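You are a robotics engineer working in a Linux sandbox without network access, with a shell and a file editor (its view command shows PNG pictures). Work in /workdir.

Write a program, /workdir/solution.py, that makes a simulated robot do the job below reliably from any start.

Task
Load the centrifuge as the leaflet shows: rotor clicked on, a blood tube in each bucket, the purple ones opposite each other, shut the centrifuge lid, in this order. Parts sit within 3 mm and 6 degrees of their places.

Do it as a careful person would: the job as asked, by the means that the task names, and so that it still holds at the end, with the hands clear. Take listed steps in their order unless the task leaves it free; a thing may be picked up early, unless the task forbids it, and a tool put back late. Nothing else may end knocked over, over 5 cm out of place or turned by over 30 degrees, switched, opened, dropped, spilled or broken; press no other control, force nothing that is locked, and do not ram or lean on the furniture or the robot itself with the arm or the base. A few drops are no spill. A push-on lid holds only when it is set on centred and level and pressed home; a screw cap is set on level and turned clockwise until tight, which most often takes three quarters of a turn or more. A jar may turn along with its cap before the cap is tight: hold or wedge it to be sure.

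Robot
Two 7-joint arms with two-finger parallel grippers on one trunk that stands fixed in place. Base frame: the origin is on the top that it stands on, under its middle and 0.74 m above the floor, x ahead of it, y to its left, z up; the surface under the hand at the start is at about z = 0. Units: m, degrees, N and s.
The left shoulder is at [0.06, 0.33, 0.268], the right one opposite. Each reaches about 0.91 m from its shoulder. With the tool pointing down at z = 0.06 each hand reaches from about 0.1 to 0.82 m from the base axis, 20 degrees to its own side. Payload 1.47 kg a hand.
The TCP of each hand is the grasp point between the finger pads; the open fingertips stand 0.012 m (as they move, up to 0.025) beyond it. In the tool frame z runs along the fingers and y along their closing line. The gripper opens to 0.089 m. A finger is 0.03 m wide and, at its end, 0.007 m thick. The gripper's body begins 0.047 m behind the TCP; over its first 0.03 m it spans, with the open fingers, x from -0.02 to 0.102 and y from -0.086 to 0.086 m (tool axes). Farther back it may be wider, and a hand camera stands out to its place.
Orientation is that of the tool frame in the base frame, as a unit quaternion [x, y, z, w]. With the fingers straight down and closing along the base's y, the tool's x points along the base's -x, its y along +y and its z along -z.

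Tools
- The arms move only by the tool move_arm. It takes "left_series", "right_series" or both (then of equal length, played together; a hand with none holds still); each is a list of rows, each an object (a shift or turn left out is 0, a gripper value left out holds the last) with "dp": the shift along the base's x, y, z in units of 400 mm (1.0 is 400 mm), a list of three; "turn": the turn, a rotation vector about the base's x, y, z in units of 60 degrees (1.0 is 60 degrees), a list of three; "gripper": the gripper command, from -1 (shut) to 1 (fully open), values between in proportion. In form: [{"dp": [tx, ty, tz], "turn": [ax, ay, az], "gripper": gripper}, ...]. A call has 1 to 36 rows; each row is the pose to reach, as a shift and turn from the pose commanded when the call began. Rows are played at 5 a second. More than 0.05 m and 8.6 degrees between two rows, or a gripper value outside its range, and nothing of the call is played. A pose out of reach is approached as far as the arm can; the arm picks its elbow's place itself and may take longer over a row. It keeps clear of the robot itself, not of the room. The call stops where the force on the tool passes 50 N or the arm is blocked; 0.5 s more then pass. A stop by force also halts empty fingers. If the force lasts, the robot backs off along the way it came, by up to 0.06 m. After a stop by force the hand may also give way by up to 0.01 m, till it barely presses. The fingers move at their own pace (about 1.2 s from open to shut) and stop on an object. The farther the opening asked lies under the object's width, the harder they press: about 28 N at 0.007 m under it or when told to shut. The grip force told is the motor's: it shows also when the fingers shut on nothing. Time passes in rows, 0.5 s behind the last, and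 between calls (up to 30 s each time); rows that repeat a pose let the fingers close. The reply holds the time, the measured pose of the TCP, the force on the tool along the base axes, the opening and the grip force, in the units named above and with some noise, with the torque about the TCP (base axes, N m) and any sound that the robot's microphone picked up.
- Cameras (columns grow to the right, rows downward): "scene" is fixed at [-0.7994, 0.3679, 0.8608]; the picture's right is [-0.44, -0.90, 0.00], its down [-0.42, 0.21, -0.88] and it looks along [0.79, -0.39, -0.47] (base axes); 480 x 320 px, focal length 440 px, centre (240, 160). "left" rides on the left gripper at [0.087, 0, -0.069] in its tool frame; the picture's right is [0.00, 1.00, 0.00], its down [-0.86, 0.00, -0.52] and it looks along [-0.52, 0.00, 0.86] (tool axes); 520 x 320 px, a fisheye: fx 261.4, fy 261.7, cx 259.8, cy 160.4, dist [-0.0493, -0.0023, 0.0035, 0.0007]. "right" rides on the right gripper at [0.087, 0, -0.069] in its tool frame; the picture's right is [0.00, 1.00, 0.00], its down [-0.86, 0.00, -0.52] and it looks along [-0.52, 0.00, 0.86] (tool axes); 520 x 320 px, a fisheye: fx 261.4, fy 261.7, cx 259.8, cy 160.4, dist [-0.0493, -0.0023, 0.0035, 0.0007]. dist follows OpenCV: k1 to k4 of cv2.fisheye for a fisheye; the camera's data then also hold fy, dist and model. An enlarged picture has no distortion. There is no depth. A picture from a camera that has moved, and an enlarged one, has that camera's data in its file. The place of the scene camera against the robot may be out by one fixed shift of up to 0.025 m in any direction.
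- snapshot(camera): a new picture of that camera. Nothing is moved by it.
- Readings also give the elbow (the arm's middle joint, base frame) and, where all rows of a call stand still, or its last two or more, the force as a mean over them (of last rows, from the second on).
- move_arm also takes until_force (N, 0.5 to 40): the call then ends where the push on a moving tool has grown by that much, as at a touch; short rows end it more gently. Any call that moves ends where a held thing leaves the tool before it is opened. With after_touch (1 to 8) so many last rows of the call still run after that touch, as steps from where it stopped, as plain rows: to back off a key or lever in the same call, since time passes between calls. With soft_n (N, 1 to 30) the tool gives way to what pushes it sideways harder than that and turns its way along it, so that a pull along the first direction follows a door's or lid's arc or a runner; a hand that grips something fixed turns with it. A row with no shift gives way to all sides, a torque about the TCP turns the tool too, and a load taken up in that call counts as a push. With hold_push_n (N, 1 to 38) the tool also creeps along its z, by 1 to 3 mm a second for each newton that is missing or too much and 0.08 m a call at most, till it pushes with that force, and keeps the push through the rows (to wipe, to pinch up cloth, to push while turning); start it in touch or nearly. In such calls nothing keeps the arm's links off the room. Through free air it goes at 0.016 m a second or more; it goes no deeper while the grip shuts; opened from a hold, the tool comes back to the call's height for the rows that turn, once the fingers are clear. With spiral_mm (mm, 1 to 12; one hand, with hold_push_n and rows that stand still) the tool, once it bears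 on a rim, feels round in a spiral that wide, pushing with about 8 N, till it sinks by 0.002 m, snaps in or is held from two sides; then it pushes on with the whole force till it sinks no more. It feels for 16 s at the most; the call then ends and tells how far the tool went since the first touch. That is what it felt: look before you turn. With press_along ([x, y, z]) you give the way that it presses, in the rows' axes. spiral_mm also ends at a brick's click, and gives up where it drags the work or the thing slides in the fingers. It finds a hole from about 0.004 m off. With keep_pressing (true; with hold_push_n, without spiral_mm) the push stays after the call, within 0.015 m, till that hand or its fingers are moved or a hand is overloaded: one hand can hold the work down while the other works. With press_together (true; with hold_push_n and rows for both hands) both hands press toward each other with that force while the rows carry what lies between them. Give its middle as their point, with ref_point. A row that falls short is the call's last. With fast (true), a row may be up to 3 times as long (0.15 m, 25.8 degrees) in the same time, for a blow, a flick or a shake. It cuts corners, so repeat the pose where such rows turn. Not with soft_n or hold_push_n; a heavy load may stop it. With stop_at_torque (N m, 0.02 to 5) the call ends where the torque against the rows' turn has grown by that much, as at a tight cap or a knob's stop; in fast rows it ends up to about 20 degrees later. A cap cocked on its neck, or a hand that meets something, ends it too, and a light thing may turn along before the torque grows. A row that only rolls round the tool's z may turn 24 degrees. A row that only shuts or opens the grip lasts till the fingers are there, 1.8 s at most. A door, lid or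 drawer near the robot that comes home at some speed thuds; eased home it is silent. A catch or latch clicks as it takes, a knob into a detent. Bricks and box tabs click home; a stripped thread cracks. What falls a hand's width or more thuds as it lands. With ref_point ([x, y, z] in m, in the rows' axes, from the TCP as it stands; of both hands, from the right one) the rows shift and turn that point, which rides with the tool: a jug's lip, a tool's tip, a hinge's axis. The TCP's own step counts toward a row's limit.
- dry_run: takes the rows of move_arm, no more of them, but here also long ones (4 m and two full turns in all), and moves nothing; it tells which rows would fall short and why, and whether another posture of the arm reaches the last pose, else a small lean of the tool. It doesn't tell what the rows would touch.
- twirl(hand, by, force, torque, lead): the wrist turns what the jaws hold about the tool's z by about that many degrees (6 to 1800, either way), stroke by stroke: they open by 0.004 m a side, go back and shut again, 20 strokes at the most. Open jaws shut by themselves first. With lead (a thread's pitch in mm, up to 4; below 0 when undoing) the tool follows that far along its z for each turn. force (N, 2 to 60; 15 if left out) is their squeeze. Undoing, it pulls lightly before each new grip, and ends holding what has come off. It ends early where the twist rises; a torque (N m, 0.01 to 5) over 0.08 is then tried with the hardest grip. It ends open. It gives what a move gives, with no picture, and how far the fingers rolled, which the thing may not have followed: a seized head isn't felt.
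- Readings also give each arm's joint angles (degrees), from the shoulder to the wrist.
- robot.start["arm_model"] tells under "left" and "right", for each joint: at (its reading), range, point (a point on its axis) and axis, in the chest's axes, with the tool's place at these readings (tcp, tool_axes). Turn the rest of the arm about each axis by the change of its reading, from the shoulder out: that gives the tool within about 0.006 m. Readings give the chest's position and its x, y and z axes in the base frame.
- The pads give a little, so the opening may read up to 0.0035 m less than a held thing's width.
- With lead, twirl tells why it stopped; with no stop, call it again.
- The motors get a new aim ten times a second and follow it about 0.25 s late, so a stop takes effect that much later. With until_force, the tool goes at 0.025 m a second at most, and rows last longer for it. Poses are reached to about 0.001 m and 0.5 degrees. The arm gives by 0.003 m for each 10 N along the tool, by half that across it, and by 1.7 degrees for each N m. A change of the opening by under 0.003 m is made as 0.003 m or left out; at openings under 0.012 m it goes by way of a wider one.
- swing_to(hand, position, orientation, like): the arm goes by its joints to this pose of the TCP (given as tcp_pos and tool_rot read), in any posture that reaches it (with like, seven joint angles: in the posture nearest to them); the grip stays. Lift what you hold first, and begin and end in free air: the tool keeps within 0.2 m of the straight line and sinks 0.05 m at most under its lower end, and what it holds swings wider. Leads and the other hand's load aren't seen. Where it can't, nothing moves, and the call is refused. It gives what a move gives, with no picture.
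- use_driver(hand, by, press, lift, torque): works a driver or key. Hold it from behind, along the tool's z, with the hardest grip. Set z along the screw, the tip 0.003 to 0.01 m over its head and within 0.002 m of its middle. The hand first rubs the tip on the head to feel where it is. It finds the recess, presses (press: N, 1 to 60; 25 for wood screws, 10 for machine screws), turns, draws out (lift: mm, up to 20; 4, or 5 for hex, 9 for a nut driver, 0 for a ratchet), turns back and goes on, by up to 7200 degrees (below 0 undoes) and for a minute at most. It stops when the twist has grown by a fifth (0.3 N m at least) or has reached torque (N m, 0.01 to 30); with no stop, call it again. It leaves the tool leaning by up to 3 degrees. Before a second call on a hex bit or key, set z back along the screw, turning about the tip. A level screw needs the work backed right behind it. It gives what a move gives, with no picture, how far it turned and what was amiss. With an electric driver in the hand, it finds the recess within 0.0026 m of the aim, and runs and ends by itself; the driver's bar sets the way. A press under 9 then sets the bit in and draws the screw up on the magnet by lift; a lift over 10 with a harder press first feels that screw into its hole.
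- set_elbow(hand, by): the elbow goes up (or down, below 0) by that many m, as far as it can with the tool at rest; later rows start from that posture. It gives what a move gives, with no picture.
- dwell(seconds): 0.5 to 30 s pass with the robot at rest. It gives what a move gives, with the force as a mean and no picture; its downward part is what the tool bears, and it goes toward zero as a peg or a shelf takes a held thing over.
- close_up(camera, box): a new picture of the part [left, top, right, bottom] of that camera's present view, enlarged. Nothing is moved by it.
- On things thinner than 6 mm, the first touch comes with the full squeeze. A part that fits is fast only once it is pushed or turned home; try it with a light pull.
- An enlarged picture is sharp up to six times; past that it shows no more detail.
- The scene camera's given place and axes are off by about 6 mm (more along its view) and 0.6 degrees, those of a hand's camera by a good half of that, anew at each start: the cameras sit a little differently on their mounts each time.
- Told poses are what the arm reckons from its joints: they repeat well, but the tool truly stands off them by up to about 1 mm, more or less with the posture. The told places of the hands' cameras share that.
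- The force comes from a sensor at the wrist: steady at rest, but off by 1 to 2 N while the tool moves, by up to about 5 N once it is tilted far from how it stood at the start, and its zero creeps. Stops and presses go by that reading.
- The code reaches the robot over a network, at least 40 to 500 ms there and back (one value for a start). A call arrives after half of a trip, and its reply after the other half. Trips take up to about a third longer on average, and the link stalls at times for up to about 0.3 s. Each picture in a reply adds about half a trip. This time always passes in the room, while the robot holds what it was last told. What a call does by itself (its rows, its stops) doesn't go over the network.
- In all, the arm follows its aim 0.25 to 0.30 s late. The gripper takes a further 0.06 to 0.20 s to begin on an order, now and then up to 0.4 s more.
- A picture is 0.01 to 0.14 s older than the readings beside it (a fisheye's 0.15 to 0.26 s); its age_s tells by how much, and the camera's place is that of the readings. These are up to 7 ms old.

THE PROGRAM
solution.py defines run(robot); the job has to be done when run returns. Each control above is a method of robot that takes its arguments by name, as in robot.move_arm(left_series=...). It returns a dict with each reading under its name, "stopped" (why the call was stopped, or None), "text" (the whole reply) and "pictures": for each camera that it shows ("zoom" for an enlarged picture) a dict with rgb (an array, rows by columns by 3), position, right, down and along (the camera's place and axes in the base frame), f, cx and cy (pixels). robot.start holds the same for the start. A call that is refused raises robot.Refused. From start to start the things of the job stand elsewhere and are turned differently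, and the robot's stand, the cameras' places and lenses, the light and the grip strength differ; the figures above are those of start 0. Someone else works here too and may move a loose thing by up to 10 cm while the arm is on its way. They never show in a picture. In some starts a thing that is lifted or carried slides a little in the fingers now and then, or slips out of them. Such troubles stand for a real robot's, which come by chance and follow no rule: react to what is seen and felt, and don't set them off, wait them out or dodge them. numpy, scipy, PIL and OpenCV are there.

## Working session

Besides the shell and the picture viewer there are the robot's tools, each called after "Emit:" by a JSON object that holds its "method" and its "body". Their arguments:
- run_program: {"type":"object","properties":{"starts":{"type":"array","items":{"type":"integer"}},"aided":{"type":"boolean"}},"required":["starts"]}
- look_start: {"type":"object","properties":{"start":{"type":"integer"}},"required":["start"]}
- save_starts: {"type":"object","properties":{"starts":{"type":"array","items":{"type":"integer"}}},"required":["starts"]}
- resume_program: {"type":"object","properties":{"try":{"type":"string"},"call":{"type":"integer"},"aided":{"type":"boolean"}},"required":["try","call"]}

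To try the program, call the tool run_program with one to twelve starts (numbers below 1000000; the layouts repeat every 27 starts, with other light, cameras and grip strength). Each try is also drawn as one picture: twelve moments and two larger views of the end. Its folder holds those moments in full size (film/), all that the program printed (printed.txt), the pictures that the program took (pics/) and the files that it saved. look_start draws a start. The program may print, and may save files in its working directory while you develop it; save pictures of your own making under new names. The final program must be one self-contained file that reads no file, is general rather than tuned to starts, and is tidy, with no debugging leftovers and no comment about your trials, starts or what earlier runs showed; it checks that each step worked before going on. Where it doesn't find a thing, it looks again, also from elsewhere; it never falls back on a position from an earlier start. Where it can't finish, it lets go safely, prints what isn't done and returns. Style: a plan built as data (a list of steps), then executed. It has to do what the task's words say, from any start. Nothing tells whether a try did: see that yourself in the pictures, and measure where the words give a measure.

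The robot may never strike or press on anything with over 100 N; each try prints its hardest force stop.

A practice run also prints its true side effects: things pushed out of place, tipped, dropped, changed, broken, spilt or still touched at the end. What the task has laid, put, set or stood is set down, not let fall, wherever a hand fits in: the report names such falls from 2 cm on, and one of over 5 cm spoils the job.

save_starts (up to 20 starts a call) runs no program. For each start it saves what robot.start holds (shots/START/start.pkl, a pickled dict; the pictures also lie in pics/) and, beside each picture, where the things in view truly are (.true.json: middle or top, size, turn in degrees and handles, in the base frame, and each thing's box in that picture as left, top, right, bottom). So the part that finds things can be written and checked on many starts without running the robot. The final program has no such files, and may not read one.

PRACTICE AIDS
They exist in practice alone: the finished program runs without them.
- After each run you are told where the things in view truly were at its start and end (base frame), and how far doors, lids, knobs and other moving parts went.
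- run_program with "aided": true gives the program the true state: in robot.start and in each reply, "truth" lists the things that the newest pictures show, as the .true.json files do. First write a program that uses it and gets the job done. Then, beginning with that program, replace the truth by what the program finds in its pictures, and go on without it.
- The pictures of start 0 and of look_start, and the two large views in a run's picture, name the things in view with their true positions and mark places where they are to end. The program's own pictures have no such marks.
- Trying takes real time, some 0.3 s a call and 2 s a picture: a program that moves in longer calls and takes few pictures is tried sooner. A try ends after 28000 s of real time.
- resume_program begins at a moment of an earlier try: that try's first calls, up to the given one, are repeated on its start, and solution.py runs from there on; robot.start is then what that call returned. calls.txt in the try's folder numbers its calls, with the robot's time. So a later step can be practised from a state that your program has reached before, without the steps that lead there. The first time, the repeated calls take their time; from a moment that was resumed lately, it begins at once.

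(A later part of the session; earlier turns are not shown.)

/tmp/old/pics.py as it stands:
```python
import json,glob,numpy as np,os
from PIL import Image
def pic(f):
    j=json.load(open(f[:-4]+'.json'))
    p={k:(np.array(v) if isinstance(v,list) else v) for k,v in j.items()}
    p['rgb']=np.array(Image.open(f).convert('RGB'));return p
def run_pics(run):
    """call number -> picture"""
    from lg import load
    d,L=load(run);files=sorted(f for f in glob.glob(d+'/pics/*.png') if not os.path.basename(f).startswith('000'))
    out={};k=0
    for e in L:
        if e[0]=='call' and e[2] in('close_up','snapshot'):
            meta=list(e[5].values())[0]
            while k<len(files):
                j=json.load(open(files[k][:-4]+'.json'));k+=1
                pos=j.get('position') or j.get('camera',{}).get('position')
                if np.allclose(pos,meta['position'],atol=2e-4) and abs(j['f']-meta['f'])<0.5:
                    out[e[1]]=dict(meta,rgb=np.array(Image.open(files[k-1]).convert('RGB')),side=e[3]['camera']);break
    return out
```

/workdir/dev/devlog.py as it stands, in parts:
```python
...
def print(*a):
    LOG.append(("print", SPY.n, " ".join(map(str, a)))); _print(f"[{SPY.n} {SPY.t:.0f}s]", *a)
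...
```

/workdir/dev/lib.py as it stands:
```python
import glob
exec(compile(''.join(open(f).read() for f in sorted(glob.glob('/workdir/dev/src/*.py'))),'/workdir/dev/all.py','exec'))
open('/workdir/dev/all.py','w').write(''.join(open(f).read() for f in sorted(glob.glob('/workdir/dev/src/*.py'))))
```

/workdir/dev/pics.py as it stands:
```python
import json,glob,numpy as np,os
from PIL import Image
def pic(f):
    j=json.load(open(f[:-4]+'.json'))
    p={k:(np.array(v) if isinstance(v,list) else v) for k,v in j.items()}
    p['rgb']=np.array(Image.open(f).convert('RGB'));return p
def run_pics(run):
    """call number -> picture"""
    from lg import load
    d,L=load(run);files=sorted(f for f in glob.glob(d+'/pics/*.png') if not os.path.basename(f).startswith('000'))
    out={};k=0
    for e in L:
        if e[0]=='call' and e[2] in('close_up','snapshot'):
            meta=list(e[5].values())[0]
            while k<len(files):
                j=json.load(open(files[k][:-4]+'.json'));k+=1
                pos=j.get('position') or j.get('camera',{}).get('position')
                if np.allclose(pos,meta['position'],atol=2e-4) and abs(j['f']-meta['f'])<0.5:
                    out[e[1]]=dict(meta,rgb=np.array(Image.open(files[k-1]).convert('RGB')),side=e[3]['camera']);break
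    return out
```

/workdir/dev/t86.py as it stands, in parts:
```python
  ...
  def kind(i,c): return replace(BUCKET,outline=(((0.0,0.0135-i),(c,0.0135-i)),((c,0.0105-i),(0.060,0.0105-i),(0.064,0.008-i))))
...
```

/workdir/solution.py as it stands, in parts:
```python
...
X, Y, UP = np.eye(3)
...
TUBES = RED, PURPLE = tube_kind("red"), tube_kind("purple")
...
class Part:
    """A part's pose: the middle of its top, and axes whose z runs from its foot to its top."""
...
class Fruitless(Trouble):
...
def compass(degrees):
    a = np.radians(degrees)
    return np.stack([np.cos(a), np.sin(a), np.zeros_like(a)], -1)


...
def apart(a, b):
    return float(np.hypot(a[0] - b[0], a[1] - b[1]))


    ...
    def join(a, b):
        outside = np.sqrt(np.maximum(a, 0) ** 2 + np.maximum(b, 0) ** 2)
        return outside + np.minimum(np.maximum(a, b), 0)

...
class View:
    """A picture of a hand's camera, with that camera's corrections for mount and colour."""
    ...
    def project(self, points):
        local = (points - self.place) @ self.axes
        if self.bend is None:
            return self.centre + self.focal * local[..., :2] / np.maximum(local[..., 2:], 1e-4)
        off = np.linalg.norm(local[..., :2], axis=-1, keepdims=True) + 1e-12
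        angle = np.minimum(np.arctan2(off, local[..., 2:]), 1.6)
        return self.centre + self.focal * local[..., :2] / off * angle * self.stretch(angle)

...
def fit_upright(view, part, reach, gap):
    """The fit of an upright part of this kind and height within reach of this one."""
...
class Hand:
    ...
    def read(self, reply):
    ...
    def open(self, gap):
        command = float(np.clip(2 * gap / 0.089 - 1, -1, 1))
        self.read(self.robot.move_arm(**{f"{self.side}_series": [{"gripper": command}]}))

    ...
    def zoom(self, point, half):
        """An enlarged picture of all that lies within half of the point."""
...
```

View /workdir/v/m1.png

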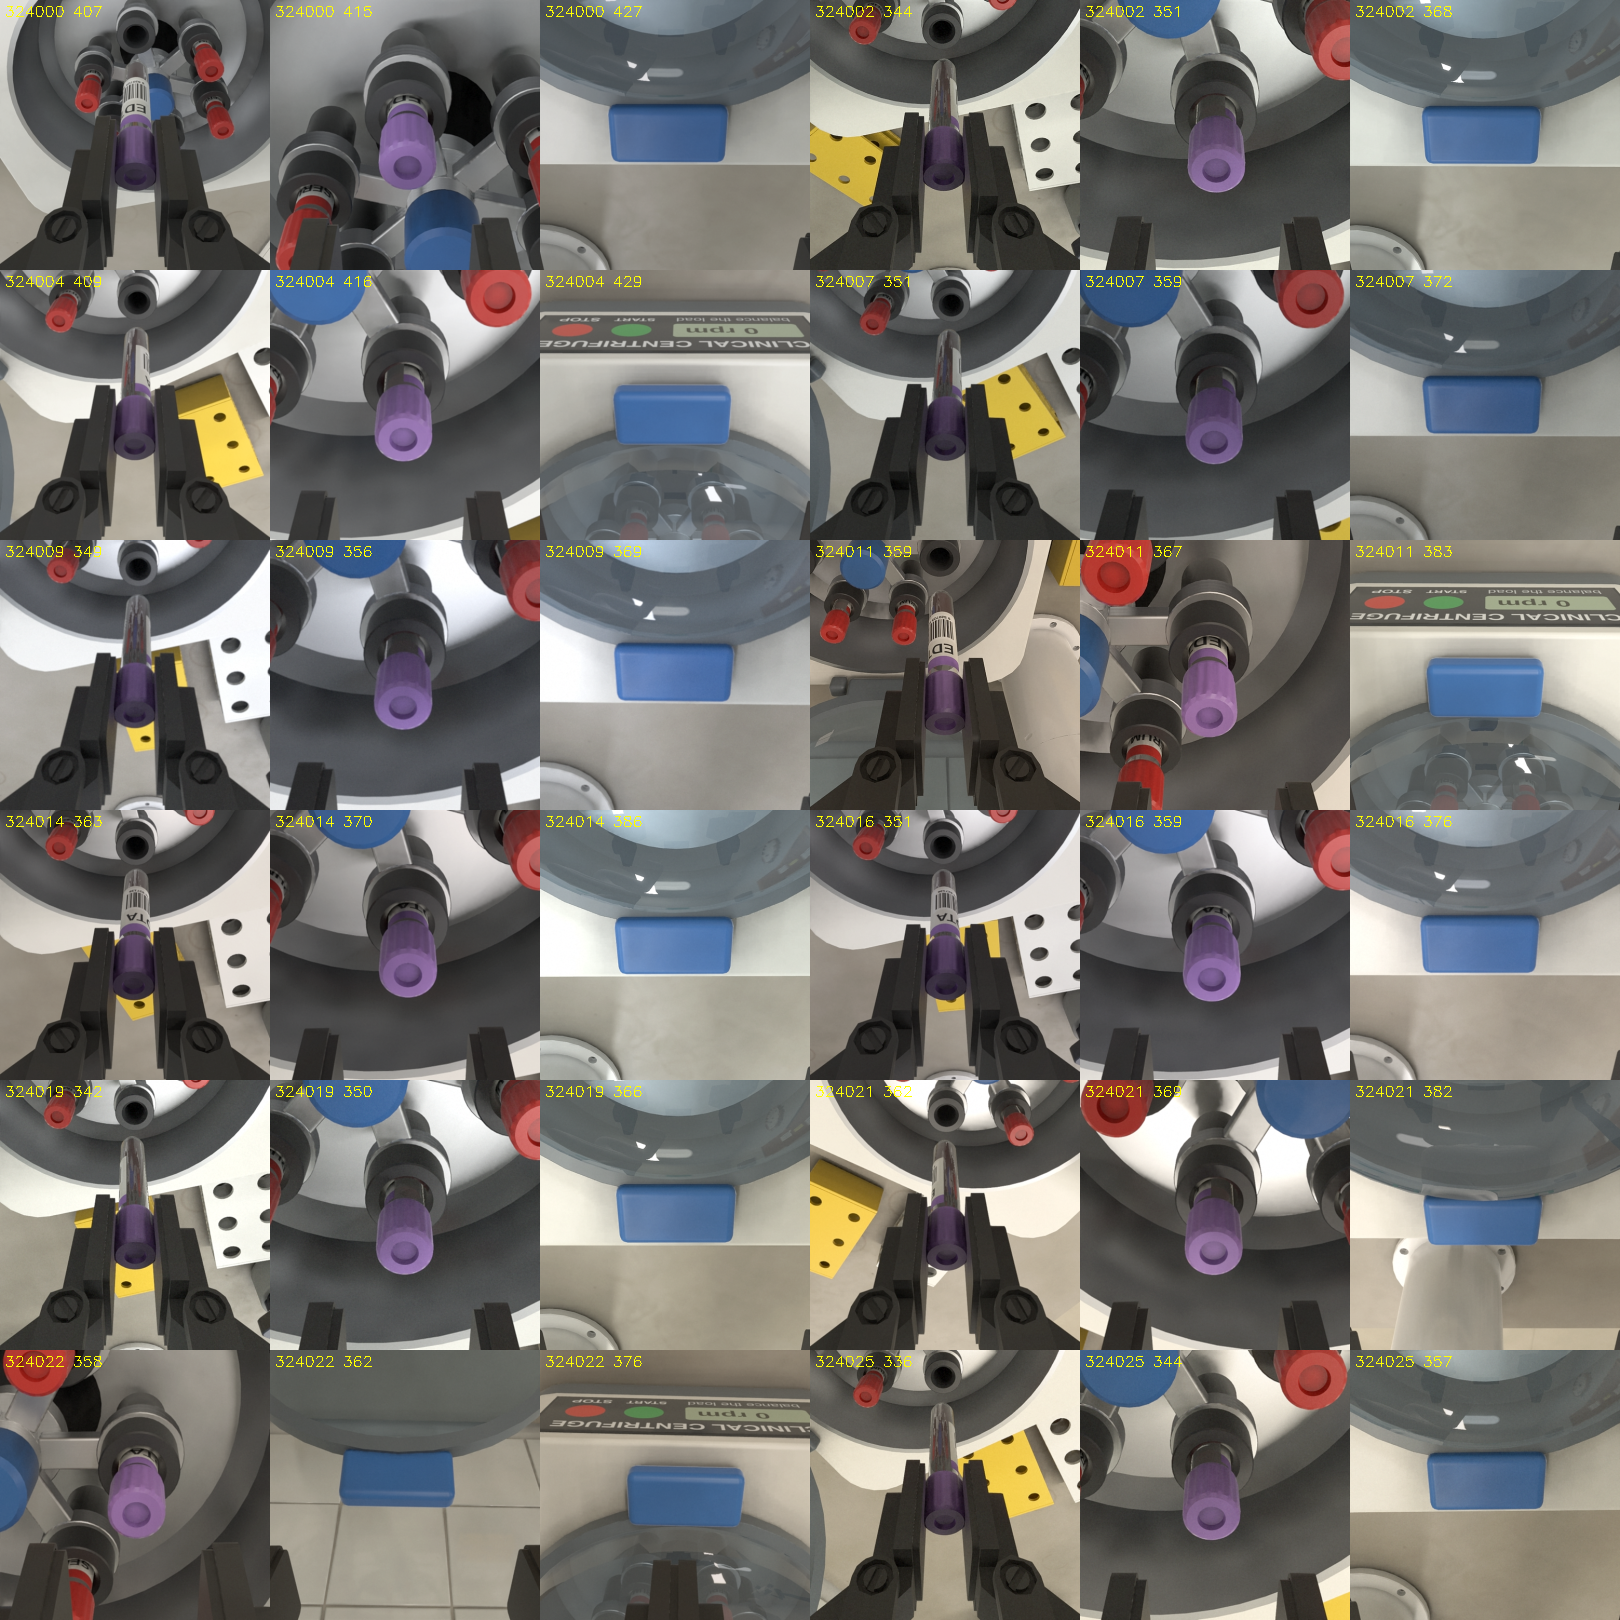

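```bash
cd /workdir/dev; cat > t91.py <<'E'
from fv import *
from pics import pic
import glob,os
A=(0.385,-0.18,-45);C={4:(0.385,-0.251,-45),11:(0.322,0.315,45),21:(0.345,0.3,-90),22:(0.45,-0.004,0)}
for d in sorted(glob.glob('/workdir/runs/042_*')):
    x,y,dg=C.get(int(d[-2:]),A);c=np.array([x,y,0.149]);seats=c+0.048*compass(dg+60*np.arange(6.))
    F=sorted((int(os.path.basename(f).split('_')[0]),f) for f in glob.glob(d+'/pics/*zoom.png'));got=['-']*6;pos={}
    for n,f in F[-22:-2]:
        v=View(pic(f))
        for k,s in enumerate(seats):
            if np.linalg.norm(v.project(s-0.02*UP)-v.size/2)<0.12*v.size[0] and abs(v.tool_place[2]-0.215)<0.004:
                r=[(sh,kind.name[0],p) for kind in TUBES for p,sh in [fit_upright(v,Part(kind,s,np.eye(3)),0.012,0.027)]]
                sh,nm,p=max(r,key=lambda t:t[0])
                if sh>0.5: got[k]=nm;pos[k]=p.top
    P=[pos[k] for k in pos if got[k]=='p']
    print(d[-6:],''.join(got),f'{apart(*P)*1000:.0f} mm apart' if len(P)==2 else '',open(d+'/printed.txt').read().strip().split('\n')[-1])
E
python3 t91.py; cd /workdir; grep -nE "open\(['\"]|pickle|truth|import (os|sys|json|time)|TODO|debug|trial [0-9]|start [0-9]" solution.py | head; grep -c "print(" solution.py; awk 'length>120' solution.py | wc -l; python3 -m py_compile solution.py && echo ok; rm -rf __pycache__
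```

```text
324000 prrprr 96 mm apart The centrifuge is loaded and shut.
324002 prrprr 96 mm apart The centrifuge is loaded and shut.
324004 prrprr 96 mm apart The centrifuge is loaded and shut.
324007 prrprr 98 mm apart The centrifuge is loaded and shut.
324009 prrprr 98 mm apart The centrifuge is loaded and shut.
324011 prrprr 97 mm apart The centrifuge is loaded and shut.
324014 prrprr 96 mm apart The centrifuge is loaded and shut.
324016 prrprr 96 mm apart The centrifuge is loaded and shut.
324019 prrprr 99 mm apart The centrifuge is loaded and shut.
324021 prrprr 97 mm apart The centrifuge is loaded and shut.
324022 prrprr 95 mm apart The centrifuge is loaded and shut.
324025 prrprr 94 mm apart The centrifuge is loaded and shut.
4
0
ok
```

```bash
cd /workdir && cmp solution.py dev/final_042.py && echo identical && python3 -c "import ast;ast.parse(open('solution.py').read());print('parses')" && wc -l solution.py && grep -nE "open\(|pickle|imwrite|truth" solution.py | head
```

```text
identical
parses
2294 solution.py
1148:    def open(self, gap):
1666:        hand.open(0.0)
1992:            hand.open(way.grips.gap(kind))
2030:        hand.open(USUAL.gap(part.kind))
2041:            hand.open(0.0)
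2043:            hand.open(grips.gap(kind))
2096:        hand.open(narrow_gap(hand.load.kind))
2159:        way.hand.open(0.05)
2208:            hand.open(TAB_WIDTH - 0.003)
2214:        hand.open(0.075)
```

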